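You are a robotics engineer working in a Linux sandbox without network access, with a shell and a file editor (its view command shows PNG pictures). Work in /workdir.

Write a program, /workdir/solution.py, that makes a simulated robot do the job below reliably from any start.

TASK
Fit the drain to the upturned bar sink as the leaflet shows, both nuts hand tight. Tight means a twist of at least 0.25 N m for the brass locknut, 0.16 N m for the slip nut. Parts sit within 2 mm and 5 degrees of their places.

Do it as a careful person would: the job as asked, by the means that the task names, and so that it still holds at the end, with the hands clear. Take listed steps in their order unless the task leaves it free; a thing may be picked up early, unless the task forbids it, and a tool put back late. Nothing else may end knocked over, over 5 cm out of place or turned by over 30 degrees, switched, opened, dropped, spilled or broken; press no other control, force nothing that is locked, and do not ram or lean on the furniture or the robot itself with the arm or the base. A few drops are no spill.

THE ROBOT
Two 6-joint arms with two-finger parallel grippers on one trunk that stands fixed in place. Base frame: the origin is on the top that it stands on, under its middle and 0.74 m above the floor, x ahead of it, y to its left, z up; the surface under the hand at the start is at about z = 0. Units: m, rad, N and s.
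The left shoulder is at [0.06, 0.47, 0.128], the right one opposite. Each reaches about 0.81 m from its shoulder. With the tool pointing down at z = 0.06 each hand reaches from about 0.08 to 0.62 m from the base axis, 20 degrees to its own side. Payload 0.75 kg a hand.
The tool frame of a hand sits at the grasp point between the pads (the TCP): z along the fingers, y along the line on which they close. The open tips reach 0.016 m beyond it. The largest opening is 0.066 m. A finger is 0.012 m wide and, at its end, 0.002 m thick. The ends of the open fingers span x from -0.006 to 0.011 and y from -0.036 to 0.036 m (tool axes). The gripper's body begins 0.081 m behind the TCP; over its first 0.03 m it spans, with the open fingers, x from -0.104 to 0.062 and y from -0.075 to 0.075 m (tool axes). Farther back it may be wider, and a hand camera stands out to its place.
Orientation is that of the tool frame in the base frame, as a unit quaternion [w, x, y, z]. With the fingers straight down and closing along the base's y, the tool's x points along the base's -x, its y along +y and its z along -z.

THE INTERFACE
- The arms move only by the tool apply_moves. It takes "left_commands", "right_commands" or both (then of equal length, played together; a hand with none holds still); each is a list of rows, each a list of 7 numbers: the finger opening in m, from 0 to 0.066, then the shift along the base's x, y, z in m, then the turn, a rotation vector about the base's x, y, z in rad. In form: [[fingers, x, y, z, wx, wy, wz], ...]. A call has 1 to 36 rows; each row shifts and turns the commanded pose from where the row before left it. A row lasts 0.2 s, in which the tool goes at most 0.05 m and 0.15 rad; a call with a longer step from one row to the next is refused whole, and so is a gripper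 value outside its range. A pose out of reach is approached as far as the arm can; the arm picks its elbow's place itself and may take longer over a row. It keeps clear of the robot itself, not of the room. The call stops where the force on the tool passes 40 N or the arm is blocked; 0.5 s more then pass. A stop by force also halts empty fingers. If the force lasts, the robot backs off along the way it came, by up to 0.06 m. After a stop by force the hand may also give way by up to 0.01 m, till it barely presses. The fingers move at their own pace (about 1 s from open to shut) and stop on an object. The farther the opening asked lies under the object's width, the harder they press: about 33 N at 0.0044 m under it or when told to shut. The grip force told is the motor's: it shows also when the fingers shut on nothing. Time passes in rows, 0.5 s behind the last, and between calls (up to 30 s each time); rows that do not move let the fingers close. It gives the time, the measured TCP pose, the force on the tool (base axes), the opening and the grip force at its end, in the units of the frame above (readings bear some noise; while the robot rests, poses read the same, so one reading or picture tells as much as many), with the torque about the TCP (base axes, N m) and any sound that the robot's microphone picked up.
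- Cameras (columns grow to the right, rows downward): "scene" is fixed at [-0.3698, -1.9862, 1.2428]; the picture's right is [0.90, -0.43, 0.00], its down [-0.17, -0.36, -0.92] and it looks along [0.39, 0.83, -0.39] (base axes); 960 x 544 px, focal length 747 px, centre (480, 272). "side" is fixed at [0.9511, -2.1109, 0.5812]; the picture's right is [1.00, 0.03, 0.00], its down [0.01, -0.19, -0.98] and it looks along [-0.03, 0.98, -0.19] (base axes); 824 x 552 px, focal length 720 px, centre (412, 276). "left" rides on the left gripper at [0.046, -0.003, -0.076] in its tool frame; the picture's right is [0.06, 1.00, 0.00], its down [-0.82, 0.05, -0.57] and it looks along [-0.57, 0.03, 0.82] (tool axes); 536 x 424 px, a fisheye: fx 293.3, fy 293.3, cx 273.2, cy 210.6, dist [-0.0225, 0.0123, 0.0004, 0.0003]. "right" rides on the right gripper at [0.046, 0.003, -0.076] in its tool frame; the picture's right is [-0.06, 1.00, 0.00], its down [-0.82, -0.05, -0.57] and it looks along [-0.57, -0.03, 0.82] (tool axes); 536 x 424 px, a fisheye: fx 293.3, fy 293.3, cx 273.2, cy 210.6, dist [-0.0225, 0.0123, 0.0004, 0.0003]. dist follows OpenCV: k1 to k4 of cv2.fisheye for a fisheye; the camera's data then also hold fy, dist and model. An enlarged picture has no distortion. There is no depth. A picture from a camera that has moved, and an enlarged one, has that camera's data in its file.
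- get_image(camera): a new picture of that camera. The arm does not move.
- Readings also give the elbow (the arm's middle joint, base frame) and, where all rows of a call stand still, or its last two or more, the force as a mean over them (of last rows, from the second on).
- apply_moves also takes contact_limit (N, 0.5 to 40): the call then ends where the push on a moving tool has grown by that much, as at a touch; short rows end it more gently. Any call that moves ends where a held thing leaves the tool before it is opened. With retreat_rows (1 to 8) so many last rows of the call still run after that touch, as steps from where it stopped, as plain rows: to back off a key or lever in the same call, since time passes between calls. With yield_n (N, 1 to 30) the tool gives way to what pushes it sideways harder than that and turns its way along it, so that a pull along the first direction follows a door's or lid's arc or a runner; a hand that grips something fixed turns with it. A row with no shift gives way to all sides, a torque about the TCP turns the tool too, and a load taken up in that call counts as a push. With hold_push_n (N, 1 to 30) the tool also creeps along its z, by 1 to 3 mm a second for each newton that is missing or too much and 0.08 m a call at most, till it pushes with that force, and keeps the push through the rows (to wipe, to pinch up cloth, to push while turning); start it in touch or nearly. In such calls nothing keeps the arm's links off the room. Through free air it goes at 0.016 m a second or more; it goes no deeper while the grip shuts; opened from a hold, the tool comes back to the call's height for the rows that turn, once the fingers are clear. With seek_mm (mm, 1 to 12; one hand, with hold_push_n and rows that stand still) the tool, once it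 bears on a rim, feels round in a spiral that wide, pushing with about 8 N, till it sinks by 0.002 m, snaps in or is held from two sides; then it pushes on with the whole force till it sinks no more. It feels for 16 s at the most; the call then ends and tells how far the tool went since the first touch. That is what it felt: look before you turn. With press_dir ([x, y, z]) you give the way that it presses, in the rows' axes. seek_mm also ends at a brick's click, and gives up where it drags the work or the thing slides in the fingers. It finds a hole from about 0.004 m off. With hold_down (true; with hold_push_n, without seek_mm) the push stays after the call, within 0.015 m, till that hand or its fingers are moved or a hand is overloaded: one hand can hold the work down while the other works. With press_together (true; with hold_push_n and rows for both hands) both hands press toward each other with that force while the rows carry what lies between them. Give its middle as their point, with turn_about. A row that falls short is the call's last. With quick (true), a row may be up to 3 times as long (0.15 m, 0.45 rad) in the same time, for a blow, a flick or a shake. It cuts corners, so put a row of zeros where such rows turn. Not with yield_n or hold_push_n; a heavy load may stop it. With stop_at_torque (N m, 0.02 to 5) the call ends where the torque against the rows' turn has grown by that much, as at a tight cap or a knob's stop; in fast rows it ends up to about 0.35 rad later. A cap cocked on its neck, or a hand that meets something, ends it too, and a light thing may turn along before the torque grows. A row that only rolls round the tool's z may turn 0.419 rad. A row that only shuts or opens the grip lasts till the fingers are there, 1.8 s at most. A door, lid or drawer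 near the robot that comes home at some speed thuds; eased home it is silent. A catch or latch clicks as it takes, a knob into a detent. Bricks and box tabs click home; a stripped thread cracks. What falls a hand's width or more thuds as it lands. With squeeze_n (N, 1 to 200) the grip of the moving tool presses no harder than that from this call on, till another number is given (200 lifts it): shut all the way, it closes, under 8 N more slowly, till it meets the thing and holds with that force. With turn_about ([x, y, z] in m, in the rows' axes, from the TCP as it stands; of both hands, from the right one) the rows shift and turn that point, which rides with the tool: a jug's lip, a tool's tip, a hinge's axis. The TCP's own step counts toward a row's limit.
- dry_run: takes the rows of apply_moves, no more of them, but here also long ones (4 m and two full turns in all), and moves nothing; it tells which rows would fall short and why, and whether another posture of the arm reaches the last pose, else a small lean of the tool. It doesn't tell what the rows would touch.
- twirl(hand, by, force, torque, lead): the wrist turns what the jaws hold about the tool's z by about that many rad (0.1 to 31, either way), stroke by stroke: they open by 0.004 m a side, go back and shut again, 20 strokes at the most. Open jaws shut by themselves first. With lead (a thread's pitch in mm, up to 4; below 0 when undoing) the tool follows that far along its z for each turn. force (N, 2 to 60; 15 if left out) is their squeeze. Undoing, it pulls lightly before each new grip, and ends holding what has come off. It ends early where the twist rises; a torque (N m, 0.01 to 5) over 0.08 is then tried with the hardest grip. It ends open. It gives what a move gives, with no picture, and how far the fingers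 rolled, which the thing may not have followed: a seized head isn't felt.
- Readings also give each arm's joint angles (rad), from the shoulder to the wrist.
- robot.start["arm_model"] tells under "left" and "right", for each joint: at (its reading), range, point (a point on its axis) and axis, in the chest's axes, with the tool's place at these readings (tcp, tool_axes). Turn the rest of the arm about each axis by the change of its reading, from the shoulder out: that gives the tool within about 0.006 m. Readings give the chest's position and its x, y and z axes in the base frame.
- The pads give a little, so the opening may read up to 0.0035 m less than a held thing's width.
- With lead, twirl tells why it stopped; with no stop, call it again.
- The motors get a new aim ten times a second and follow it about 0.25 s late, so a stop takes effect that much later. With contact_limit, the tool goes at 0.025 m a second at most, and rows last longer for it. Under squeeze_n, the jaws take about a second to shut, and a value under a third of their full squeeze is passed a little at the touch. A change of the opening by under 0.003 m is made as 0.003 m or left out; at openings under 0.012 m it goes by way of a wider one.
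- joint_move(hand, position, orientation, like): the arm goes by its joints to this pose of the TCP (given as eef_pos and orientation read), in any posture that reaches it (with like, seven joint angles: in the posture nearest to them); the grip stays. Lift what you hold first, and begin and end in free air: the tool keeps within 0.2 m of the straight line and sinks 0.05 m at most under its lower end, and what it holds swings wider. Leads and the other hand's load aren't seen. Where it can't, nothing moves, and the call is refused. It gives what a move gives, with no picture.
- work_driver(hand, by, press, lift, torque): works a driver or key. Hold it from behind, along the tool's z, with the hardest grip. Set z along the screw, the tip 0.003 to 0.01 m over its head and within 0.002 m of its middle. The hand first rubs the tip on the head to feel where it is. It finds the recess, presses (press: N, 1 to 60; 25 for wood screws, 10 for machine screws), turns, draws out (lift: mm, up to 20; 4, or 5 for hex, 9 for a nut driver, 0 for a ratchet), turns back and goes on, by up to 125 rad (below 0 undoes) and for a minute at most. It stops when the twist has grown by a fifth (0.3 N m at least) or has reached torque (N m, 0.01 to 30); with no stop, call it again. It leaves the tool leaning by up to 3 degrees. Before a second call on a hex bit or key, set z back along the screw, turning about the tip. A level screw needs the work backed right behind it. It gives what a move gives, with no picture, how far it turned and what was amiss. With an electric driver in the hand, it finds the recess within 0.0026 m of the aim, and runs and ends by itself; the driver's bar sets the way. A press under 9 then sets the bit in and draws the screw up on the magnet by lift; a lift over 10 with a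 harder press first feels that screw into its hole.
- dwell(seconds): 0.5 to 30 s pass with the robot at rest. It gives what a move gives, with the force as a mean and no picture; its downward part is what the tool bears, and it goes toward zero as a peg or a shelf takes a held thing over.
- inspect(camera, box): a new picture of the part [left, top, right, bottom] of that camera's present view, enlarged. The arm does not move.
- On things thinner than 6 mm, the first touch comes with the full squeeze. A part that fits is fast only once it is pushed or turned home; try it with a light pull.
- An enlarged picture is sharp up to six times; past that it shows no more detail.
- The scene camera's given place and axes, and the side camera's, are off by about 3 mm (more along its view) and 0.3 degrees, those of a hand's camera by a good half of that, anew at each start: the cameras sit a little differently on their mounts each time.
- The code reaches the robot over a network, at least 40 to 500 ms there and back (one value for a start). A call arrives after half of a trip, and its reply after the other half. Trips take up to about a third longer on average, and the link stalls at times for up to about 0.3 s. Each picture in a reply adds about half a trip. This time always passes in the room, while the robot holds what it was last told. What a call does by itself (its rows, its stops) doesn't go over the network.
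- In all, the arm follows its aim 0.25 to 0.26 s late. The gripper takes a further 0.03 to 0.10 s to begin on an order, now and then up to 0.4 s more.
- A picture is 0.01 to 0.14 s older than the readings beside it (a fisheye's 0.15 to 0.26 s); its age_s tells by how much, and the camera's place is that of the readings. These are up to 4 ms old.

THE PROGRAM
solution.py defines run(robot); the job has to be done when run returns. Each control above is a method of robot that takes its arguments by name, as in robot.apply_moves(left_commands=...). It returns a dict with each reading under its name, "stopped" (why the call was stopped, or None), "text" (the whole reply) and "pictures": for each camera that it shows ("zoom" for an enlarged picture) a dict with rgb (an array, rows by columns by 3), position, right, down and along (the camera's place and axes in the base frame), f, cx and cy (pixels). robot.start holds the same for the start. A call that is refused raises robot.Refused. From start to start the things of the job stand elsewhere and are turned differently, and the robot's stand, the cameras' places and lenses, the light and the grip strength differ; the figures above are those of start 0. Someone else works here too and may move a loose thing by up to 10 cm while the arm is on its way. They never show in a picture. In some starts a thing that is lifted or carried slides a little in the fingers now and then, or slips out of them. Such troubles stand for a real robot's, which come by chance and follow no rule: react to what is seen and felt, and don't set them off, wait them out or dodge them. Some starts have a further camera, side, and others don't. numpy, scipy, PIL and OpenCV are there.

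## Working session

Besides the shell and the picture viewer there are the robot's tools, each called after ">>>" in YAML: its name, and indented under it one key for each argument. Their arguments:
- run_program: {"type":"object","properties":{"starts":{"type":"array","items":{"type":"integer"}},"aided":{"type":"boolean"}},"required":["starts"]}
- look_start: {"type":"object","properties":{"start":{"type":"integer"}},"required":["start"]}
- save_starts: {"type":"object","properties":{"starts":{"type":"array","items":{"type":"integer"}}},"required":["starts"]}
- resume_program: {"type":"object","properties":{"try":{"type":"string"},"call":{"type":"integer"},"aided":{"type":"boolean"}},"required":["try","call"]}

Start 0 reads:
time_s: 0.0
left_eef_pos: [0.3969, 0.4702, 0.2819]
left_orientation: [-0.005, 0.001, 1.0, 0.0]
left_force: [-0.2, -0.5, 0.0]
left_wrist_torque: [0.0, 0.01, 0.0]
left_gripper_width: 0.0659
left_finger_force: 0.1
left_joint angles: [-0.002, -0.054, 0.0, 1.456, 0.0, 1.752, -0.003]
left_elbow: [0.1028, 0.4701, 0.431]
right_eef_pos: [0.3971, -0.4054, 0.2864]
right_orientation: [-0.004, 0.0, 1.0, -0.002]
right_force: [-0.2, 0.1, -0.4]
right_wrist_torque: [-0.02, 0.0, 0.0]
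right_gripper_width: 0.0659
right_finger_force: 0.0
right_joint angles: [0.19, -0.03, 0.0, 1.41, -0.002, 1.77, 0.19]
right_elbow: [0.1097, -0.4601, 0.4299]
chest position: [0.0001, -0.0001, 0.128]
chest axes: [[1.0, -0.0004, 0.0], [0.0004, 1.0, 0.0], [0.0, 0.0, 1.0]]
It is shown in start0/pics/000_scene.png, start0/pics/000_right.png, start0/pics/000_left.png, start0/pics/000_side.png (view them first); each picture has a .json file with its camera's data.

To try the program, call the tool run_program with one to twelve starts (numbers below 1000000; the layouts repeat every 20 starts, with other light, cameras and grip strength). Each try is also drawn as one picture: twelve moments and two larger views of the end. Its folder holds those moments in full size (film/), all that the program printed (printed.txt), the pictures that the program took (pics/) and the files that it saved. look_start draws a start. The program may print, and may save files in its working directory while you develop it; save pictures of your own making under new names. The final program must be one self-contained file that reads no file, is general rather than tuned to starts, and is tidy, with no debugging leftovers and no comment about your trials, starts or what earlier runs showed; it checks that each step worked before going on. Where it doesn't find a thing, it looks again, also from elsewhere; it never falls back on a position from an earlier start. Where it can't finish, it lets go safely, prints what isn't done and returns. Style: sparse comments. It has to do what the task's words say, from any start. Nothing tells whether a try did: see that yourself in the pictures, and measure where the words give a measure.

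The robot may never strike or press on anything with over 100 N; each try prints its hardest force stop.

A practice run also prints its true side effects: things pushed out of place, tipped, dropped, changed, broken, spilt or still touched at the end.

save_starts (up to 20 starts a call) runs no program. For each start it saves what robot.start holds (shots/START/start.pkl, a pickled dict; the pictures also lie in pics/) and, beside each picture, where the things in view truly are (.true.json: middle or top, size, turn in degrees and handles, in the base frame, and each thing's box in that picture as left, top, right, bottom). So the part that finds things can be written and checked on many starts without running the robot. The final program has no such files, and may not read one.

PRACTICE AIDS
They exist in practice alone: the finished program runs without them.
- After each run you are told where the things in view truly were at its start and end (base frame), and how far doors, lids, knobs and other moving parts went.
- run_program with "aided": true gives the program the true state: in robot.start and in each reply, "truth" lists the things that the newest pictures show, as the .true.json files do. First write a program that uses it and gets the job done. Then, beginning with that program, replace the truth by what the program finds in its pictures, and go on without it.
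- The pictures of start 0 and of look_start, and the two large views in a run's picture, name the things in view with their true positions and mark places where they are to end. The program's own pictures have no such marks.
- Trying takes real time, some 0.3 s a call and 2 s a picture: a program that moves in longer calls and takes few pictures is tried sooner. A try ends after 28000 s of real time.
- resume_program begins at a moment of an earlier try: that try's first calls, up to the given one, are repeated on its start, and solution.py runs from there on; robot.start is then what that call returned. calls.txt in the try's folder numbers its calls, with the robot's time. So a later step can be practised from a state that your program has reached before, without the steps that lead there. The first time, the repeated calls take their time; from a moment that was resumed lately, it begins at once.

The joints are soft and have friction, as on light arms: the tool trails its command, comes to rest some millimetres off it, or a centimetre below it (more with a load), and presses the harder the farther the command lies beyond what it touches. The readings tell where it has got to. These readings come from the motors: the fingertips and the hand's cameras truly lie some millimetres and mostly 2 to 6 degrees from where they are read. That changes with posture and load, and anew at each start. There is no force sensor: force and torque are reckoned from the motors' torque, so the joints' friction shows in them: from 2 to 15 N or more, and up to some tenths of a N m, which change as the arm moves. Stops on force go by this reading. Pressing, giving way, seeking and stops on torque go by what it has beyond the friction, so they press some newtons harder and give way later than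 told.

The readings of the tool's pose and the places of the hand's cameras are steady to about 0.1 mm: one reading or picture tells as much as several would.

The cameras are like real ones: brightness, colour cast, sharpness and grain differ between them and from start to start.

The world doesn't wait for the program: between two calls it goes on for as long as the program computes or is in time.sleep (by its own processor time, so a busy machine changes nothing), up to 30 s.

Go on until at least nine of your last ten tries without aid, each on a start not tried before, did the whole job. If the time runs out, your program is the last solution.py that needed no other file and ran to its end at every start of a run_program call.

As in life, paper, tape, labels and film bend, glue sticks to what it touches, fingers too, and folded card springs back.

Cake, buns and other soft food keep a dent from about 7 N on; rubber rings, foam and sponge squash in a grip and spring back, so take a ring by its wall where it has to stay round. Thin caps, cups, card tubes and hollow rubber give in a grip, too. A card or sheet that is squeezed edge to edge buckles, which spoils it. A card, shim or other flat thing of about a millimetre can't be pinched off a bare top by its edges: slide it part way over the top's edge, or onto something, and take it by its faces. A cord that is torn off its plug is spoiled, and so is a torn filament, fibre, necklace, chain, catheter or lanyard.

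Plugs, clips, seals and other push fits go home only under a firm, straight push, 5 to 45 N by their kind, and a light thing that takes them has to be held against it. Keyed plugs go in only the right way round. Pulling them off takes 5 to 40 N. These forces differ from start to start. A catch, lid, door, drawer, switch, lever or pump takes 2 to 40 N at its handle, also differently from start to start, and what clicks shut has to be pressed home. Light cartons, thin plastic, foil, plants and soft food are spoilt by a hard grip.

```bash
cd /workdir; ls -laR . | head -50; cat start0/pics/*.json; nproc; free -g; python3 -c "import cv2, scipy, numpy; print(cv2.__version__, scipy.__version__, numpy.__version__)"; pip list 2>/dev/null
```

```text
.:
total 16
drwxr-xr-x  4 agent agent 4096 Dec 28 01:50 .
drwxr-xr-x 22 root  root  4096 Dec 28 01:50 ..
drwxr-xr-x  2 agent agent 4096 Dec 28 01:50 pics
drwxr-xr-x  3 agent agent 4096 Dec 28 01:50 start0

./pics:
total 8
drwxr-xr-x 2 agent agent 4096 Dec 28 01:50 .
drwxr-xr-x 4 agent agent 4096 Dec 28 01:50 ..

./start0:
total 12
drwxr-xr-x 3 agent agent 4096 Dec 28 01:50 .
drwxr-xr-x 4 agent agent 4096 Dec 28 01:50 ..
drwxr-xr-x 2 agent agent 4096 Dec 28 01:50 pics

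./start0/pics:
total 2376
drwxr-xr-x 2 agent agent   4096 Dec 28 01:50 .
drwxr-xr-x 3 agent agent   4096 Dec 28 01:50 ..
-rw-r--r-- 1 agent agent    275 Jan  1  1970 000_left.json
-rw-r--r-- 1 agent agent 342996 Jan  1  1970 000_left.png
-rw-r--r-- 1 agent agent    276 Jan  1  1970 000_right.json
-rw-r--r-- 1 agent agent 336094 Jan  1  1970 000_right.png
-rw-r--r-- 1 agent agent    198 Jan  1  1970 000_scene.json
-rw-r--r-- 1 agent agent 910884 Jan  1  1970 000_scene.png
-rw-r--r-- 1 agent agent    195 Jan  1  1970 000_side.json
-rw-r--r-- 1 agent agent 808350 Jan  1  1970 000_side.png
{"position": [0.3524, 0.4669, 0.3572], "right": [-0.0581, 0.9983, -0.0005], "down": [0.8228, 0.0482, 0.5662], "along": [0.5653, 0.0326, -0.8242], "f": 293.3, "cx": 273.2, "cy": 210.6, "fy": 293.3, "dist": [-0.0225, 0.0123, 0.0004, 0.0003], "model": "fisheye", "age_s": 0.216}{"position": [0.3512, -0.4019, 0.3629], "right": [0.0599, 0.9982, -0.0041], "down": [0.8219, -0.047, 0.5676], "along": [0.5664, -0.0374, -0.8233], "f": 293.3, "cx": 273.2, "cy": 210.6, "fy": 293.3, "dist": [-0.0225, 0.0123, 0.0004, 0.0003], "model": "fisheye", "age_s": 0.229}{"position": [-0.3698, -1.9862, 1.2428], "right": [0.9042, -0.427, 0.0], "down": [-0.1681, -0.356, -0.9193], "along": [0.3925, 0.8312, -0.3937], "f": 747.3, "cx": 480.0, "cy": 272.0, "age_s": 0.101}{"position": [0.9511, -2.1109, 0.5812], "right": [0.9995, 0.0306, 0.0], "down": [0.0059, -0.1919, -0.9814], "along": [-0.03, 0.9809, -0.192], "f": 719.7, "cx": 412.0, "cy": 276.0, "age_s": 0.093}2
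               total        used        free      shared  buff/cache   available
Mem:               3           0           3           0           0           3
Swap:              0           0           0
4.12.0 1.16.1 2.3.5
```

View /workdir/start0/pics/000_scene.png

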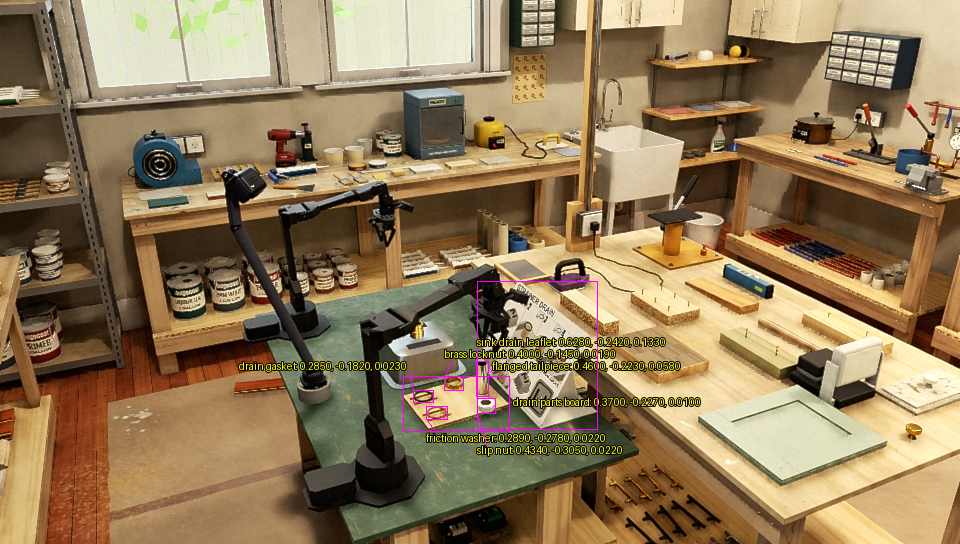

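View /workdir/start0/pics/000_right.png

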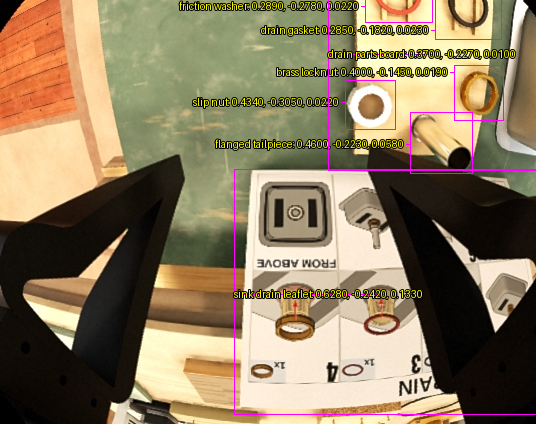

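View /workdir/start0/pics/000_left.png

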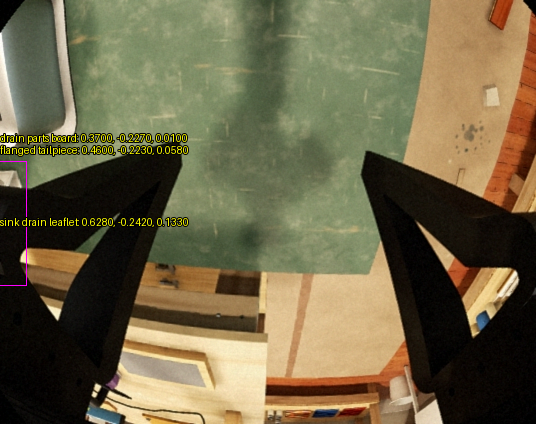

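View /workdir/start0/pics/000_side.png

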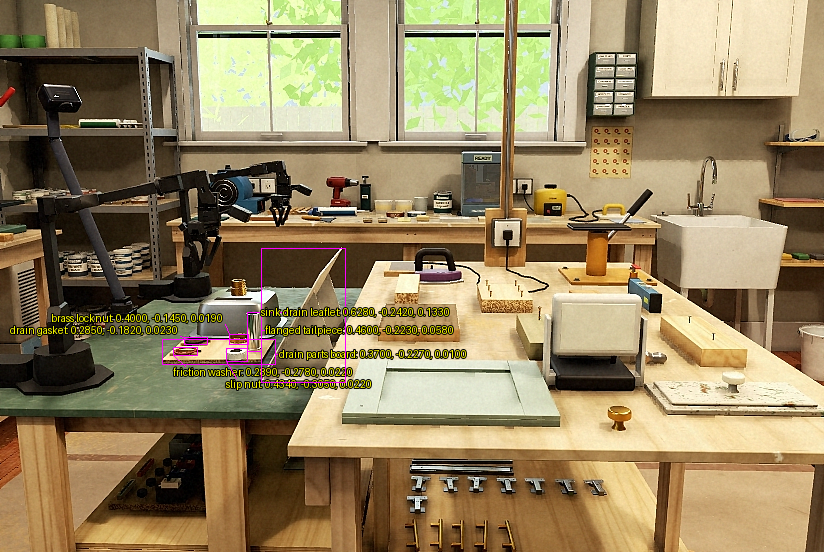

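>>> save_starts:
  starts: [0,1,2,3,4,5,6,7,8,9,10,11,12,13,14,15,16,17,18,19]

```text
shots/0: start.pkl, pics/000_scene.true.json, pics/000_right.true.json, pics/000_left.true.json, pics/000_side.true.json
shots/1: start.pkl, pics/000_scene.true.json, pics/000_right.true.json, pics/000_left.true.json, pics/000_side.true.json
shots/2: start.pkl, pics/000_scene.true.json, pics/000_right.true.json, pics/000_left.true.json, pics/000_side.true.json
shots/3: start.pkl, pics/000_scene.true.json, pics/000_right.true.json, pics/000_left.true.json, pics/000_side.true.json
shots/4: start.pkl, pics/000_scene.true.json, pics/000_right.true.json, pics/000_left.true.json, pics/000_side.true.json
shots/5: start.pkl, pics/000_scene.true.json, pics/000_right.true.json, pics/000_left.true.json, pics/000_side.true.json
shots/6: start.pkl, pics/000_scene.true.json, pics/000_right.true.json, pics/000_left.true.json, pics/000_side.true.json
shots/7: start.pkl, pics/000_scene.true.json, pics/000_right.true.json, pics/000_left.true.json, pics/000_side.true.json
shots/8: start.pkl, pics/000_scene.true.json, pics/000_right.true.json, pics/000_left.true.json, pics/000_side.true.json
shots/9: start.pkl, pics/000_scene.true.json, pics/000_right.true.json, pics/000_left.true.json, pics/000_side.true.json
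shots/10: start.pkl, pics/000_scene.true.json, pics/000_right.true.json, pics/000_left.true.json, pics/000_side.true.json
shots/11: start.pkl, pics/000_scene.true.json, pics/000_right.true.json, pics/000_left.true.json, pics/000_side.true.json
shots/12: start.pkl, pics/000_scene.true.json, pics/000_right.true.json, pics/000_left.true.json, pics/000_side.true.json
shots/13: start.pkl, pics/000_scene.true.json, pics/000_right.true.json, pics/000_left.true.json, pics/000_side.true.json
shots/14: start.pkl, pics/000_scene.true.json, pics/000_right.true.json, pics/000_left.true.json, pics/000_side.true.json
shots/15: start.pkl, pics/000_scene.true.json, pics/000_right.true.json, pics/000_left.true.json, pics/000_side.true.json
shots/16: start.pkl, pics/000_scene.true.json, pics/000_right.true.json, pics/000_left.true.json, pics/000_side.true.json
shots/17: start.pkl, pics/000_scene.true.json, pics/000_right.true.json, pics/000_left.true.json, pics/000_side.true.json
shots/18: start.pkl, pics/000_scene.true.json, pics/000_right.true.json, pics/000_left.true.json, pics/000_side.true.json
shots/19: start.pkl, pics/000_scene.true.json, pics/000_right.true.json, pics/000_left.true.json, pics/000_side.true.json
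```

```bash
cd /workdir; ls shots shots/0 shots/0/pics; cat shots/0/pics/*scene.true.json; echo; cat shots/0/pics/*right.true.json; python3 -c "
import pickle
s=pickle.load(open('shots/0/start.pkl','rb'))
for k,v in s.items():
    if k!='pictures': print(k,':',v)
for k,v in s['pictures'].items(): print(k,{a:(b if a!='rgb' else b.shape) for a,b in v.items()})
"
```

```text
shots:
0
1
10
11
12
13
14
15
16
17
18
19
2
3
4
5
6
7
8
9

shots/0:
pics
start.pkl

shots/0/pics:
000_left.json
000_left.png
000_left.true.json
000_right.json
000_right.png
000_right.true.json
000_scene.json
000_scene.png
000_scene.true.json
000_side.json
000_side.png
000_side.true.json
{"time_s": 0.0, "things": [{"name": "drain gasket", "centre": [0.285, -0.182, 0.023], "size": [0.06, 0.06, 0.005], "yaw": -87.0, "tilt": 0, "foot_top_z": [0.02, 0.025], "box": [413, 390, 433, 402]}, {"name": "friction washer", "centre": [0.289, -0.278, 0.022], "size": [0.06, 0.06, 0.003], "yaw": -87.0, "tilt": 0, "foot_top_z": [0.02, 0.023], "box": [426, 406, 447, 419]}, {"name": "flanged tailpiece", "centre": [0.46, -0.223, 0.058], "size": [0.038, 0.038, 0.108], "yaw": -87.0, "tilt": 0, "foot_top_z": [0.004, 0.112], "box": [476, 361, 488, 396]}, {"name": "brass locknut", "centre": [0.4, -0.145, 0.019], "size": [0.06, 0.06, 0.013], "yaw": 95.0, "tilt": 0, "foot_top_z": [0.012, 0.025], "box": [444, 376, 463, 390]}, {"name": "slip nut", "centre": [0.434, -0.305, 0.022], "size": [0.051, 0.051, 0.019], "yaw": -133.0, "tilt": 0, "foot_top_z": [0.012, 0.031], "box": [477, 398, 495, 413]}, {"name": "drain parts board", "centre": [0.37, -0.227, 0.01], "size": [0.19, 0.26, 0.02], "yaw": -87.0, "tilt": 0, "foot_top_z": [0.0, 0.02], "box": [403, 376, 509, 431]}, {"name": "sink drain leaflet", "centre": [0.628, -0.242, 0.133], "size":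 [0.42, 0.193, 0.265], "yaw": -90.0, "tilt": 0, "foot_top_z": [0.0, 0.265], "box": [477, 281, 597, 429]}]}
{"time_s": 0.0, "things": [{"name": "drain gasket", "centre": [0.285, -0.182, 0.023], "size": [0.06, 0.06, 0.005], "yaw": -87.0, "tilt": 0, "foot_top_z": [0.02, 0.025], "box": [435, -30, 501, 39]}, {"name": "friction washer", "centre": [0.289, -0.278, 0.022], "size": [0.06, 0.06, 0.003], "yaw": -87.0, "tilt": 0, "foot_top_z": [0.02, 0.023], "box": [365, -39, 432, 22]}, {"name": "flanged tailpiece", "centre": [0.46, -0.223, 0.058], "size": [0.038, 0.038, 0.108], "yaw": -87.0, "tilt": 0, "foot_top_z": [0.004, 0.112], "box": [410, 112, 472, 173]}, {"name": "brass locknut", "centre": [0.4, -0.145, 0.019], "size": [0.06, 0.06, 0.013], "yaw": 95.0, "tilt": 0, "foot_top_z": [0.012, 0.025], "box": [454, 65, 503, 120]}, {"name": "slip nut", "centre": [0.434, -0.305, 0.022], "size": [0.051, 0.051, 0.019], "yaw": -133.0, "tilt": 0, "foot_top_z": [0.012, 0.031], "box": [345, 80, 395, 129]}, {"name": "drain parts board", "centre": [0.37, -0.227, 0.01], "size": [0.19, 0.26, 0.02], "yaw": -87.0, "tilt": 0, "foot_top_z": [0.0, 0.02], "box": [328, -64, 542, 170]}, {"name": "sink drain leaflet", "centre": [0.628, -0.242, 0.133], "size": [0.42, 0.193, 0.265], "yaw": -90.0, "tilt": 0, "foot_top_z": [0.0, 0.265], "box": [234, 169, 536, 414]}]}stopped : None
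text : time_s: 0.0
left_eef_pos: [0.3969, 0.4702, 0.2819]
left_orientation: [-0.005, 0.001, 1.0, 0.0]
left_force: [-0.2, -0.5, 0.0]
left_wrist_torque: [0.0, 0.01, 0.0]
left_gripper_width: 0.0659
left_finger_force: 0.1
left_joint angles: [-0.002, -0.054, 0.0, 1.456, 0.0, 1.752, -0.003]
left_elbow: [0.1028, 0.4701, 0.431]
right_eef_pos: [0.3971, -0.4054, 0.2864]
right_orientation: [-0.004, 0.0, 1.0, -0.002]
right_force: [-0.2, 0.1, -0.4]
right_wrist_torque: [-0.02, 0.0, 0.0]
right_gripper_width: 0.0659
right_finger_force: 0.0
right_joint angles: [0.19, -0.03, 0.0, 1.41, -0.002, 1.77, 0.19]
right_elbow: [0.1097, -0.4601, 0.4299]
chest position: [0.0001, -0.0001, 0.128]
chest axes: [[1.0, -0.0004, 0.0], [0.0004, 1.0, 0.0], [0.0, 0.0, 1.0]]
time_s : 0.0
left_eef_pos : [0.3969, 0.4702, 0.2819]
left_orientation : [-0.005, 0.001, 1.0, 0.0]
left_force : [-0.2, -0.5, 0.0]
left_wrist_torque : [0.0, 0.01, 0.0]
left_gripper_width : 0.0659
left_finger_force : 0.1
left_joint angles : [-0.002, -0.054, 0.0, 1.456, 0.0, 1.752, -0.003]
left_elbow : [0.1028, 0.4701, 0.431]
right_eef_pos : [0.3971, -0.4054, 0.2864]
right_orientation : [-0.004, 0.0, 1.0, -0.002]
right_force : [-0.2, 0.1, -0.4]
right_wrist_torque : [-0.02, 0.0, 0.0]
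right_gripper_width : 0.0659
right_finger_force : 0.0
right_joint angles : [0.19, -0.03, 0.0, 1.41, -0.002, 1.77, 0.19]
right_elbow : [0.1097, -0.4601, 0.4299]
chest position : [0.0001, -0.0001, 0.128]
chest axes : [[1.0, -0.0004, 0.0], [0.0004, 1.0, 0.0], [0.0, 0.0, 1.0]]
arm_model : {'left': {'at': [-0.00192, -0.05428, 0.0, 1.45526, 0.0007, 1.75179, -0.00384], 'range': [[-3.05433, 3.05433], [-1.81514, 1.22173], [0.0, 0.0], [0.03491, 3.10669], [-3.05433, 3.05433], [-1.8326, 2.19911], [-3.05433, 3.05433]], 'point': [[0.06, 0.47, -0.048], [0.06, 0.47, 0.0], [0.06, 0.47, 0.0], [0.1032, 0.4701, 0.3028], [0.3003, 0.4704, 0.3366], [0.3989, 0.4706, 0.3535], [0.3977, 0.4706, 0.2488]], 'axis': [[0.0, 0.0, -1.0], [-0.0019, 1.0, 0.0], [0.0, 0.0, 0.0], [-0.0019, 1.0, 0.0], [-0.9856, -0.0018, -0.1689], [-0.0017, 1.0, -0.0007], [0.0113, 0.0007, 0.9999]], 'slides': [False, False, False, False, False, False, False], 'tcp': [0.3967, 0.4705, 0.1538], 'tool_axes': [[-0.9999, 0.0013, 0.0105], [0.0013, 1.0, -0.0007], [-0.0105, -0.0007, -0.9999]]}, 'right': {'at': [0.19076, -0.02897, 0.0, 1.41023, -0.00122, 1.77064, 0.18954], 'range': [[-3.05433, 3.05433], [-1.81514, 1.22173], [0.0, 0.0], [0.03491, 3.10669], [-3.05433, 3.05433], [-1.8326, 2.19911], [-3.05433, 3.05433]], 'point': [[0.06, -0.47, -0.048], [0.06, -0.47, 0.0], [0.06, -0.47, 0.0], [0.1099, -0.4604, 0.3016], [0.3028, -0.4231, 0.3393], [0.3992, -0.4045, 0.3581], [0.3982, -0.4048, 0.2534]], 'axis': [[0.0, 0.0, 1.0], [-0.1896, 0.9819, 0.0], [0.0, 0.0, 0.0], [-0.1896, 0.9819, 0.0], [0.9643, 0.1862, 0.1883], [-0.1894, 0.9819, -0.0012], [-0.0099, -0.0032, -0.9999]], 'slides': [False, False, False, False, False, False, False], 'tcp': [0.3973, -0.4051, 0.1584], 'tool_axes': [[-1.0, -0.0002, 0.0092], [-0.0002, 1.0, -0.0031], [-0.0092, -0.0032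, -1.0]]}}
scene {'position': array([-0.3698, -1.9862,  1.2428]), 'right': array([ 0.9042, -0.427 ,  0.    ]), 'down': array([-0.1681, -0.356 , -0.9193]), 'along': array([ 0.3925,  0.8312, -0.3937]), 'f': 747.3, 'cx': 480.0, 'cy': 272.0, 'age_s': 0.101, 'rgb': (544, 960, 3)}
right {'position': array([ 0.3512, -0.4019,  0.3629]), 'right': array([ 0.0599,  0.9982, -0.0041]), 'down': array([ 0.8219, -0.047 ,  0.5676]), 'along': array([ 0.5664, -0.0374, -0.8233]), 'f': 293.3, 'cx': 273.2, 'cy': 210.6, 'fy': 293.3, 'dist': array([-0.0225,  0.0123,  0.0004,  0.0003]), 'model': 'fisheye', 'age_s': 0.229, 'rgb': (424, 536, 3)}
left {'position': array([0.3524, 0.4669, 0.3572]), 'right': array([-5.810e-02,  9.983e-01, -5.000e-04]), 'down': array([0.8228, 0.0482, 0.5662]), 'along': array([ 0.5653,  0.0326, -0.8242]), 'f': 293.3, 'cx': 273.2, 'cy': 210.6, 'fy': 293.3, 'dist': array([-0.0225,  0.0123,  0.0004,  0.0003]), 'model': 'fisheye', 'age_s': 0.216, 'rgb': (424, 536, 3)}
side {'position': array([ 0.9511, -2.1109,  0.5812]), 'right': array([0.9995, 0.0306, 0.    ]), 'down': array([ 0.0059, -0.1919, -0.9814]), 'along': array([-0.03  ,  0.9809, -0.192 ]), 'f': 719.7, 'cx': 412.0, 'cy': 276.0, 'age_s': 0.093, 'rgb': (552, 824, 3)}
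```

```bash
cd /workdir; python3 -c "
import pickle,json,glob
import numpy as np
np.set_printoptions(precision=3,suppress=True,linewidth=200)
for i in range(20):
    s=pickle.load(open(f'shots/{i}/start.pkl','rb'))
    th={}
    for f in glob.glob(f'shots/{i}/pics/*.true.json'):
        for t in json.load(open(f))['things']: th[t['name']]=t
    print(i,'L',s['left_eef_pos'],'R',s['right_eef_pos'],s['chest position'],'scene',s['pictures']['scene']['position'],s['pictures']['scene']['f'], s['pictures']['right']['f'],s['pictures']['right']['rgb'].shape, s['arm_model']['right']['point'][0])
    for n,t in sorted(th.items()): print('    ',n,t['centre'],t['size'],t['yaw'],t['foot_top_z'])
" | head -80
python3 - <<'E'
from PIL import Image
W=Image.new('RGB',(5*400,4*300))
import pickle,numpy as np
for i in range(20):
    s=pickle.load(open(f'/workdir/shots/{i}/start.pkl','rb'))
    p=s['pictures']['scene']
    d=np.array([0.38,0,0.08])-p['position']
    u=p['cx']+p['f']*d@p['right']/(d@p['along']);v=p['cy']+p['f']*d@p['down']/(d@p['along'])
    im=Image.fromarray(p['rgb']).crop((int(u-200),int(v-150),int(u+200),int(v+150)))
    W.paste(im,((i%5)*400,(i//5)*300))
W.save('/workdir/pics/all_scene.png')
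E
```

```text
0 L [0.3969, 0.4702, 0.2819] R [0.3971, -0.4054, 0.2864] [0.0001, -0.0001, 0.128] scene [-0.37  -1.986  1.243] 747.3 293.3 (424, 536, 3) [0.06, -0.47, -0.048]
     brass locknut [0.4, -0.145, 0.019] [0.06, 0.06, 0.013] 95.0 [0.012, 0.025]
     drain gasket [0.285, -0.182, 0.023] [0.06, 0.06, 0.005] -87.0 [0.02, 0.025]
     drain parts board [0.37, -0.227, 0.01] [0.19, 0.26, 0.02] -87.0 [0.0, 0.02]
     flanged tailpiece [0.46, -0.223, 0.058] [0.038, 0.038, 0.108] -87.0 [0.004, 0.112]
     friction washer [0.289, -0.278, 0.022] [0.06, 0.06, 0.003] -87.0 [0.02, 0.023]
     sink drain leaflet [0.628, -0.242, 0.133] [0.42, 0.193, 0.265] -90.0 [0.0, 0.265]
     slip nut [0.434, -0.305, 0.022] [0.051, 0.051, 0.019] -133.0 [0.012, 0.031]
1 L [0.3974, 0.4706, 0.3028] R [0.3782, -0.4493, 0.3079] [0.0001, -0.0001, 0.128] scene [-0.106 -0.027  0.645] 394.5 293.3 (424, 536, 3) [0.06, -0.47, -0.048]
     brass locknut [0.289, -0.098, 0.019] [0.06, 0.06, 0.013] 178.0 [0.012, 0.025]
     drain gasket [0.107, -0.115, 0.023] [0.06, 0.06, 0.005] -91.0 [0.02, 0.025]
     flanged tailpiece [0.279, -0.166, 0.058] [0.038, 0.038, 0.108] -91.0 [0.004, 0.112]
     friction washer [0.105, -0.211, 0.022] [0.06, 0.06, 0.003] -91.0 [0.02, 0.023]
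     rough butcher block [0.77, -0.41, 0.155] [0.24, 0.18, 0.03] -90.0 [0.14, 0.17]
     screen panel [0.71, 0.32, 0.149] [0.2, 0.14, 0.018] -90.0 [0.14, 0.158]
     sink drain leaflet [0.469, -0.214, 0.133] [0.42, 0.193, 0.265] -91.0 [0.0, 0.265]
     slip nut [0.181, -0.236, 0.022] [0.051, 0.051, 0.019] -80.0 [0.012, 0.031]
2 L [0.3971, 0.4703, 0.2848] R [0.265, -0.4015, 0.2903] [0.0, -0.0001, 0.1279] scene [ 0.764 -1.692  0.563] 710.5 293.3 (424, 536, 3) [0.06, -0.47, -0.048]
     brass locknut [0.322, -0.098, 0.019] [0.06, 0.06, 0.013] -96.0 [0.012, 0.025]
     drain gasket [0.117, -0.133, 0.023] [0.06, 0.06, 0.005] -87.0 [0.02, 0.025]
     drain parts board [0.203, -0.176, 0.01] [0.19, 0.26, 0.02] -87.0 [0.0, 0.02]
     flanged tailpiece [0.292, -0.17, 0.058] [0.038, 0.038, 0.108] -87.0 [0.004, 0.112]
     friction washer [0.123, -0.228, 0.022] [0.06, 0.06, 0.003] -87.0 [0.02, 0.023]
     screen panel [0.71, 0.32, 0.149] [0.2, 0.14, 0.018] -90.0 [0.14, 0.158]
     sink drain leaflet [0.472, -0.2, 0.133] [0.42, 0.193, 0.265] -90.0 [0.0, 0.265]
     slip nut [0.265, -0.25, 0.022] [0.051, 0.051, 0.019] 81.0 [0.012, 0.031]
3 L [0.3472, 0.0696, 0.2555] R [0.3203, -0.3237, 0.328] [0.0001, -0.0001, 0.1279] scene [-0.343 -0.528  0.752] 556.0 293.3 (424, 536, 3) [0.06, -0.47, -0.048]
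     brass locknut [0.372, -0.044, 0.019] [0.06, 0.06, 0.013] 84.0 [0.012, 0.025]
     drain gasket [0.194, -0.105, 0.023] [0.06, 0.06, 0.005] -78.0 [0.02, 0.025]
     drain parts board [0.285, -0.135, 0.01] [0.19, 0.26, 0.02] -78.0 [0.0, 0.02]
     flanged tailpiece [0.373, -0.116, 0.058] [0.038, 0.038, 0.108] -78.0 [0.004, 0.112]
     friction washer [0.213, -0.199, 0.022] [0.06, 0.06, 0.003] -78.0 [0.02, 0.023]
     sink drain leaflet [0.546, -0.107, 0.133] [0.42, 0.193, 0.265] -91.0 [0.0, 0.265]
     slip nut [0.314, -0.216, 0.022] [0.051, 0.051, 0.019] 168.0 [0.012, 0.031]
     upturned bar sink [0.302, 0.14, 0.076] [0.26, 0.26, 0.151] -90.0 [0.0, 0.151]
4 L [0.3006, 0.4701, 0.3263] R [0.2701, -0.3198, 0.3403] [-0.0002, 0.0001, 0.1283] scene [ 1.587 -1.069  1.186] 431.4 293.3 (424, 536, 3) [0.06, -0.47, -0.048]
     brass locknut [0.25, -0.193, 0.019] [0.06, 0.06, 0.013] -102.0 [0.012, 0.025]
     drain gasket [0.172, -0.156, 0.023] [0.06, 0.06, 0.005] -92.0 [0.02, 0.025]
     drain parts board [0.254, -0.207, 0.01] [0.19, 0.26, 0.02] -92.0 [0.0, 0.02]
     flanged tailpiece [0.344, -0.21, 0.058] [0.038, 0.038, 0.108] -92.0 [0.004, 0.112]
     friction washer [0.169, -0.252, 0.022] [0.06, 0.06, 0.003] -92.0 [0.02, 0.023]
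     sink drain leaflet [0.505, -0.14, 0.133] [0.42, 0.193, 0.265] -91.0 [0.0, 0.265]
     slip nut [0.325, -0.282, 0.022] [0.051, 0.051, 0.019] -61.0 [0.012, 0.031]
5 L [0.3968, 0.4709, 0.2544] R [0.3635, -0.4106, 0.258] [0.0001, 0.0001, 0.1281] scene [ 0.465 -1.603  0.609] 747.3 293.3 (424, 536, 3) [0.06, -0.47, -0.048]
     brass locknut [0.201, -0.069, 0.019] [0.06, 0.06, 0.013] -4.0 [0.012, 0.025]
     drain gasket [0.126, -0.092, 0.023] [0.06, 0.06, 0.005] -85.0 [0.02, 0.025]
     drain parts board [0.213, -0.132, 0.01] [0.19, 0.26, 0.02] -85.0 [0.0, 0.02]
     flanged tailpiece [0.303, -0.123, 0.058] [0.038, 0.038, 0.108] -85.0 [0.004, 0.112]
     friction washer [0.135, -0.187, 0.022] [0.06, 0.06, 0.003] -85.0 [0.02, 0.023]
     rough butcher block [0.77, -0.36, 0.155] [0.24, 0.18, 0.03] -90.0 [0.14, 0.17]
     screen panel [0.71, 0.37, 0.149] [0.2, 0.14, 0.018] -90.0 [0.14, 0.158]
     sink drain leaflet [0.47, -0.151, 0.133] [0.42, 0.193, 0.265] -89.0 [0.0, 0.265]
     slip nut [0.319, -0.229, 0.018] [0.051, 0.051, 0.019] 13.0 [-0.001, 0.037]
     upturned bar sink [0.202, 0.14, 0.076] [0.26, 0.26, 0.151] -90.0 [0.0, 0.151]
6 L [0.2877, 0.0369, 0.2559] R [0.3075, -0.2845, 0.3213] [-0.0001, -0.0001, 0.1279] scene [ 1.035 -0.736  1.599] 490.8 293.3 (424, 536, 3) [0.06, -0.47, -0.048]
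     brass locknut [0.322, -0.048, 0.019] [0.06, 0.06, 0.013] 104.0 [0.012, 0.025]
     drain gasket [0.219, -0.072, 0.023] [0.06, 0.06, 0.005] -90.0 [0.02, 0.025]
     drain parts board [0.302, -0.12, 0.01] [0.19, 0.26, 0.02] -90.0 [0.0, 0.02]
     flanged tailpiece [0.392, -0.12, 0.058] [0.038, 0.038, 0.108] -90.0 [0.004, 0.112]
     friction washer [0.219, -0.168, 0.022] [0.06, 0.06, 0.003] -90.0 [0.02, 0.023]
     sink drain leaflet [0.561, -0.127, 0.133] [0.42, 0.193, 0.265] -86.0 [0.0, 0.265]
     slip nut [0.31, -0.194, 0.022] [0.051, 0.051, 0.019] -109.0 [0.012, 0.031]
     upturned bar sink [0.302, 0.14, 0.076] [0.26, 0.26, 0.151] -90.0 [0.0, 0.151]
7 L [0.3507, 0.0547, 0.2569] R [0.2904, -0.2035, 0.3163] [-0.0002, 0.0, 0.128] scene [-0.091 -0.013  0.655] 384.2 293.3 (424, 536, 3) [0.06, -0.47, -0.048]
     brass locknut [0.31, -0.062, 0.019] [0.06, 0.06, 0.013] -86.0 [0.012, 0.025]
     drain gasket [0.212, -0.069, 0.023] [0.06, 0.06, 0.005] -86.0 [0.02, 0.025]
     drain parts board [0.298, -0.111, 0.01] [0.19, 0.26, 0.02] -86.0 [0.0, 0.02]
     flanged tailpiece [0.388, -0.106, 0.058] [0.038, 0.038, 0.108] -86.0 [0.004, 0.112]
     friction washer [0.218, -0.165, 0.022] [0.06, 0.06, 0.003] -86.0 [0.02, 0.023]
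     sink drain leaflet [0.564, -0.183, 0.133] [0.42, 0.193, 0.265] -86.0 [0.0, 0.265]
     slip nut [0.369, -0.212, 0.018] [0.051, 0.051, 0.019] -27.0 [-0.004, 0.04]
     upturned bar sink [0.302, 0.14, 0.076] [0.26, 0.26, 0.151] -90.0 [0.0, 0.151]
8 L [0.3007, 0.4701, 0.3263] R [0.3278, -0.404, 0.3431] [-0.0001, -0.0001, 0.1279] scene [ 0.78  -2.07   0.746] 747.3 293.3 (424, 536, 3) [0.06, -0.47, -0.048]
     brass locknut [0.37, -0.261, 0.015] [0.06, 0.06, 0.013] -15.0 [-0.003, 0.033]
     drain gasket [0.17, -0.113, 0.023] [0.06, 0.06, 0.005] -92.0 [0.02, 0.025]
     drain parts board [0.251, -0.165, 0.01] [0.19, 0.26, 0.02] -92.0 [0.0, 0.02]
     flanged tailpiece [0.341, -0.169, 0.058] [0.038, 0.038, 0.108] -92.0 [0.004, 0.112]
     friction washer [0.166, -0.209, 0.022] [0.06, 0.06, 0.003] -92.0 [0.02, 0.023]
     sink drain leaflet [0.522, -0.2, 0.133] [0.42, 0.193, 0.265] -90.0 [0.0, 0.265]
     slip nut [0.37, -0.095, 0.022] [0.051, 0.051, 0.019] 117.0 [0.012, 0.031]Traceback (most recent call last):
  File "<string>", line 11, in <module>
    for n,t in sorted(th.items()): print('    ',n,t['centre'],t['size'],t['yaw'],t['foot_top_z'])
                                   ~~~~~^^^^^^^^^^^^^^^^^^^^^^^^^^^^^^^^^^^^^^^^^^^^^^^^^^^^^^^^^
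BrokenPipeError: [Errno 32] Broken pipe
```

View /workdir/pics/all_scene.png

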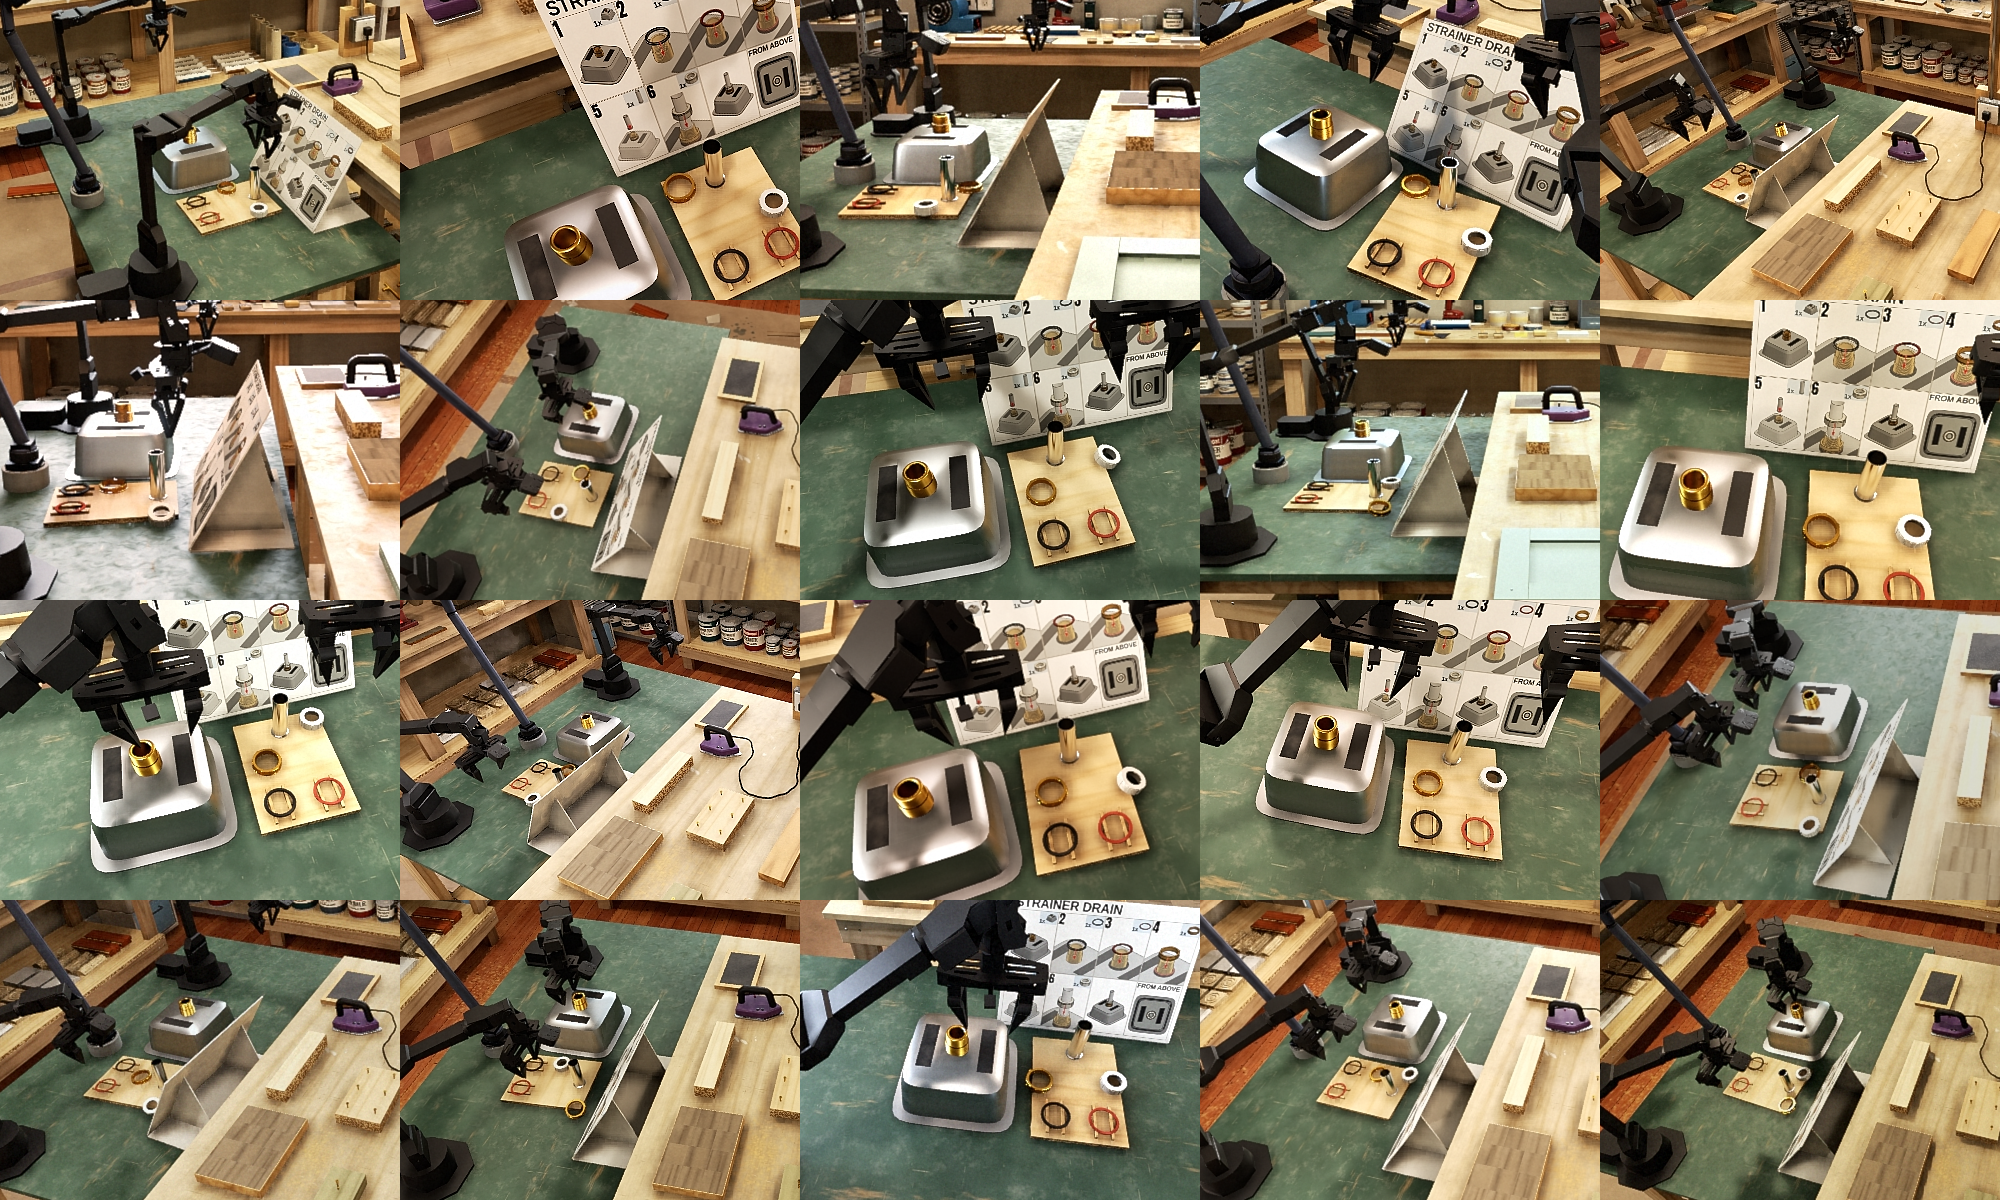

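```bash
cd /workdir; python3 -c "
import pickle,json,glob
import numpy as np
np.set_printoptions(precision=3,suppress=True,linewidth=200)
for i in range(20):
    s=pickle.load(open(f'shots/{i}/start.pkl','rb'))
    th={}
    for f in glob.glob(f'shots/{i}/pics/*.true.json'):
        for t in json.load(open(f))['things']: th[t['name']]=t
    def g(n,z=False):
        if n not in th: return '-'
        t=th[n]; return '(%.3f,%.3f,%d)'%(t['centre'][0],t['centre'][1],t['yaw'])+(str(t['foot_top_z'])+str(t['tilt']) if z else '')
    print(i,'sink',g('upturned bar sink'),'brd',g('drain parts board'),'tail',g('flanged tailpiece'),'lock',g('brass locknut',1),'slip',g('slip nut',1),'leaf',g('sink drain leaflet'), list(s['pictures']), s['arm_model']['right']['point'][0], s['arm_model']['left']['point'][0][1])
"
cat > solution.py <<'E'
import numpy as np
from PIL import Image
def run(robot):
    r=robot.inspect(camera='scene',box=[500,100,800,330])
    print(r['text'])
    p=robot.start['pictures']['scene']
    def pr(x):
        d=np.array(x)-p['position']
        return p['cx']+p['f']*d@p['right']/(d@p['along']),p['cy']+p['f']*d@p['down']/(d@p['along'])
    print(robot.start['truth'])
    t={t['name']:t for t in robot.start['truth']}
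    print(dir(robot))
    l,tp,rr,b=t['sink drain leaflet']['box']
    w=(rr-l)/2;h=(b-tp)/2
    robot.inspect(camera='scene',box=[l,max(tp,0),rr,b])
    for i in range(2):
        for j in range(2):
            robot.inspect(camera='scene',box=[int(l+i*w),int(max(0,tp+j*h)),int(l+i*w+w),int(tp+j*h+h)])
    for n in ['flanged tailpiece','slip nut','brass locknut','drain gasket','friction washer']:
        l,tp,rr,b=t[n]['box']
        robot.inspect(camera='scene',box=[l-10,tp-10,rr+10,b+10])
E
```

```text
0 sink - brd (0.370,-0.227,-87) tail (0.460,-0.223,-87) lock (0.400,-0.145,95)[0.012, 0.025]0 slip (0.434,-0.305,-133)[0.012, 0.031]0 leaf (0.628,-0.242,-90) ['scene', 'right', 'left', 'side'] [0.06, -0.47, -0.048] 0.47
1 sink - brd - tail (0.279,-0.166,-91) lock (0.289,-0.098,178)[0.012, 0.025]0 slip (0.181,-0.236,-80)[0.012, 0.031]0 leaf (0.469,-0.214,-91) ['scene', 'right', 'left', 'side'] [0.06, -0.47, -0.048] 0.47
2 sink - brd (0.203,-0.176,-87) tail (0.292,-0.170,-87) lock (0.322,-0.098,-96)[0.012, 0.025]0 slip (0.265,-0.250,81)[0.012, 0.031]0 leaf (0.472,-0.200,-90) ['scene', 'right', 'left', 'side'] [0.06, -0.47, -0.048] 0.47
3 sink (0.302,0.140,-90) brd (0.285,-0.135,-78) tail (0.373,-0.116,-78) lock (0.372,-0.044,84)[0.012, 0.025]0 slip (0.314,-0.216,168)[0.012, 0.031]0 leaf (0.546,-0.107,-91) ['scene', 'right', 'left', 'side'] [0.06, -0.47, -0.048] 0.47
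4 sink - brd (0.254,-0.207,-92) tail (0.344,-0.210,-92) lock (0.250,-0.193,-102)[0.012, 0.025]0 slip (0.325,-0.282,-61)[0.012, 0.031]0 leaf (0.505,-0.140,-91) ['scene', 'right', 'left', 'side'] [0.06, -0.47, -0.048] 0.47
5 sink (0.202,0.140,-90) brd (0.213,-0.132,-85) tail (0.303,-0.123,-85) lock (0.201,-0.069,-4)[0.012, 0.025]0 slip (0.319,-0.229,13)[-0.001, 0.037]21 leaf (0.470,-0.151,-89) ['scene', 'right', 'left', 'side'] [0.06, -0.47, -0.048] 0.47
6 sink (0.302,0.140,-90) brd (0.302,-0.120,-90) tail (0.392,-0.120,-90) lock (0.322,-0.048,104)[0.012, 0.025]0 slip (0.310,-0.194,-109)[0.012, 0.031]0 leaf (0.561,-0.127,-86) ['scene', 'right', 'left', 'side'] [0.06, -0.47, -0.048] 0.47
7 sink (0.302,0.140,-90) brd (0.298,-0.111,-86) tail (0.388,-0.106,-86) lock (0.310,-0.062,-86)[0.012, 0.025]0 slip (0.369,-0.212,-27)[-0.004, 0.04]22 leaf (0.564,-0.183,-86) ['scene', 'right', 'left', 'side'] [0.06, -0.47, -0.048] 0.47
8 sink - brd (0.251,-0.165,-92) tail (0.341,-0.169,-92) lock (0.370,-0.261,-15)[-0.003, 0.033]16 slip (0.370,-0.095,117)[0.012, 0.031]0 leaf (0.522,-0.200,-90) ['scene', 'right', 'left', 'side'] [0.06, -0.47, -0.048] 0.47
9 sink (0.252,0.140,-90) brd (0.267,-0.125,-88) tail (0.357,-0.122,-88) lock (0.271,-0.050,171)[0.012, 0.025]0 slip (0.288,-0.196,-174)[0.012, 0.031]0 leaf (0.531,-0.111,-90) ['scene', 'right', 'left', 'side'] [0.06, -0.47, -0.048] 0.47
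10 sink (0.352,0.090,-90) brd (0.352,-0.170,-90) tail (0.442,-0.170,-90) lock (0.367,-0.122,-90)[0.012, 0.025]0 slip (0.451,-0.244,120)[0.012, 0.031]0 leaf (0.622,-0.170,-87) ['scene', 'right', 'left', 'side'] [0.06, -0.47, -0.048] 0.47
11 sink - brd (0.252,-0.170,-90) tail (0.342,-0.170,-90) lock (0.282,-0.089,-12)[0.012, 0.025]0 slip (0.284,-0.260,178)[0.012, 0.031]0 leaf (0.511,-0.201,-92) ['scene', 'right', 'left', 'side'] [0.06, -0.47, -0.048] 0.47
12 sink (0.302,0.140,-90) brd (0.288,-0.114,-96) tail (0.378,-0.123,-96) lock (0.308,-0.068,-96)[0.012, 0.025]0 slip (0.280,-0.216,-131)[-0.004, 0.042]24 leaf (0.576,-0.133,-92) ['scene', 'right', 'left', 'side'] [0.06, -0.47, -0.048] 0.47
13 sink (0.352,0.140,-90) brd (0.348,-0.116,-86) tail (0.437,-0.110,-86) lock (0.359,-0.067,-86)[0.012, 0.025]0 slip (0.394,-0.194,92)[0.012, 0.031]0 leaf (0.605,-0.097,-87) ['scene', 'right', 'left', 'side'] [0.06, -0.47, -0.048] 0.47
14 sink (0.352,0.140,-90) brd (0.352,-0.120,-90) tail (0.442,-0.120,-90) lock (0.387,-0.044,153)[0.012, 0.025]0 slip (0.448,-0.209,98)[0.012, 0.031]0 leaf (0.614,-0.150,-95) ['scene', 'right', 'left', 'side'] [0.06, -0.47, -0.048] 0.47
15 sink (0.252,0.140,-90) brd (0.231,-0.117,-87) tail (0.321,-0.112,-87) lock (0.229,-0.104,19)[0.012, 0.025]0 slip (0.350,-0.203,94)[-0.003, 0.041]23 leaf (0.514,-0.097,-96) ['scene', 'right', 'left', 'side'] [0.06, -0.47, -0.048] 0.47
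16 sink (0.252,0.140,-90) brd (0.248,-0.109,-87) tail (0.338,-0.105,-87) lock (0.368,-0.202,25)[0.0, 0.03]16 slip (0.254,-0.049,-122)[0.012, 0.031]0 leaf (0.522,-0.150,-90) ['scene', 'right', 'left', 'side'] [0.06, -0.47, -0.048] 0.47
17 sink (0.352,0.090,-90) brd (0.352,-0.170,-90) tail (0.442,-0.170,-90) lock (0.352,-0.089,166)[0.012, 0.025]0 slip (0.364,-0.248,-156)[0.012, 0.031]0 leaf (0.613,-0.195,-92) ['scene', 'right', 'left', 'side'] [0.06, -0.47, -0.048] 0.47
18 sink (0.302,0.140,-90) brd (0.294,-0.108,-92) tail (0.384,-0.112,-92) lock (0.311,-0.061,-92)[0.012, 0.025]0 slip (0.418,-0.044,-122)[0.012, 0.031]0 leaf (0.572,-0.150,-90) ['scene', 'right', 'left', 'side'] [0.06, -0.47, -0.048] 0.47
19 sink (0.302,0.140,-90) brd (0.287,-0.116,-94) tail (0.377,-0.121,-94) lock (0.406,-0.190,79)[0.012, 0.025]0 slip (0.403,-0.060,91)[0.012, 0.031]0 leaf (0.581,-0.198,-91) ['scene', 'right', 'left', 'side'] [0.06, -0.47, -0.048] 0.47
```

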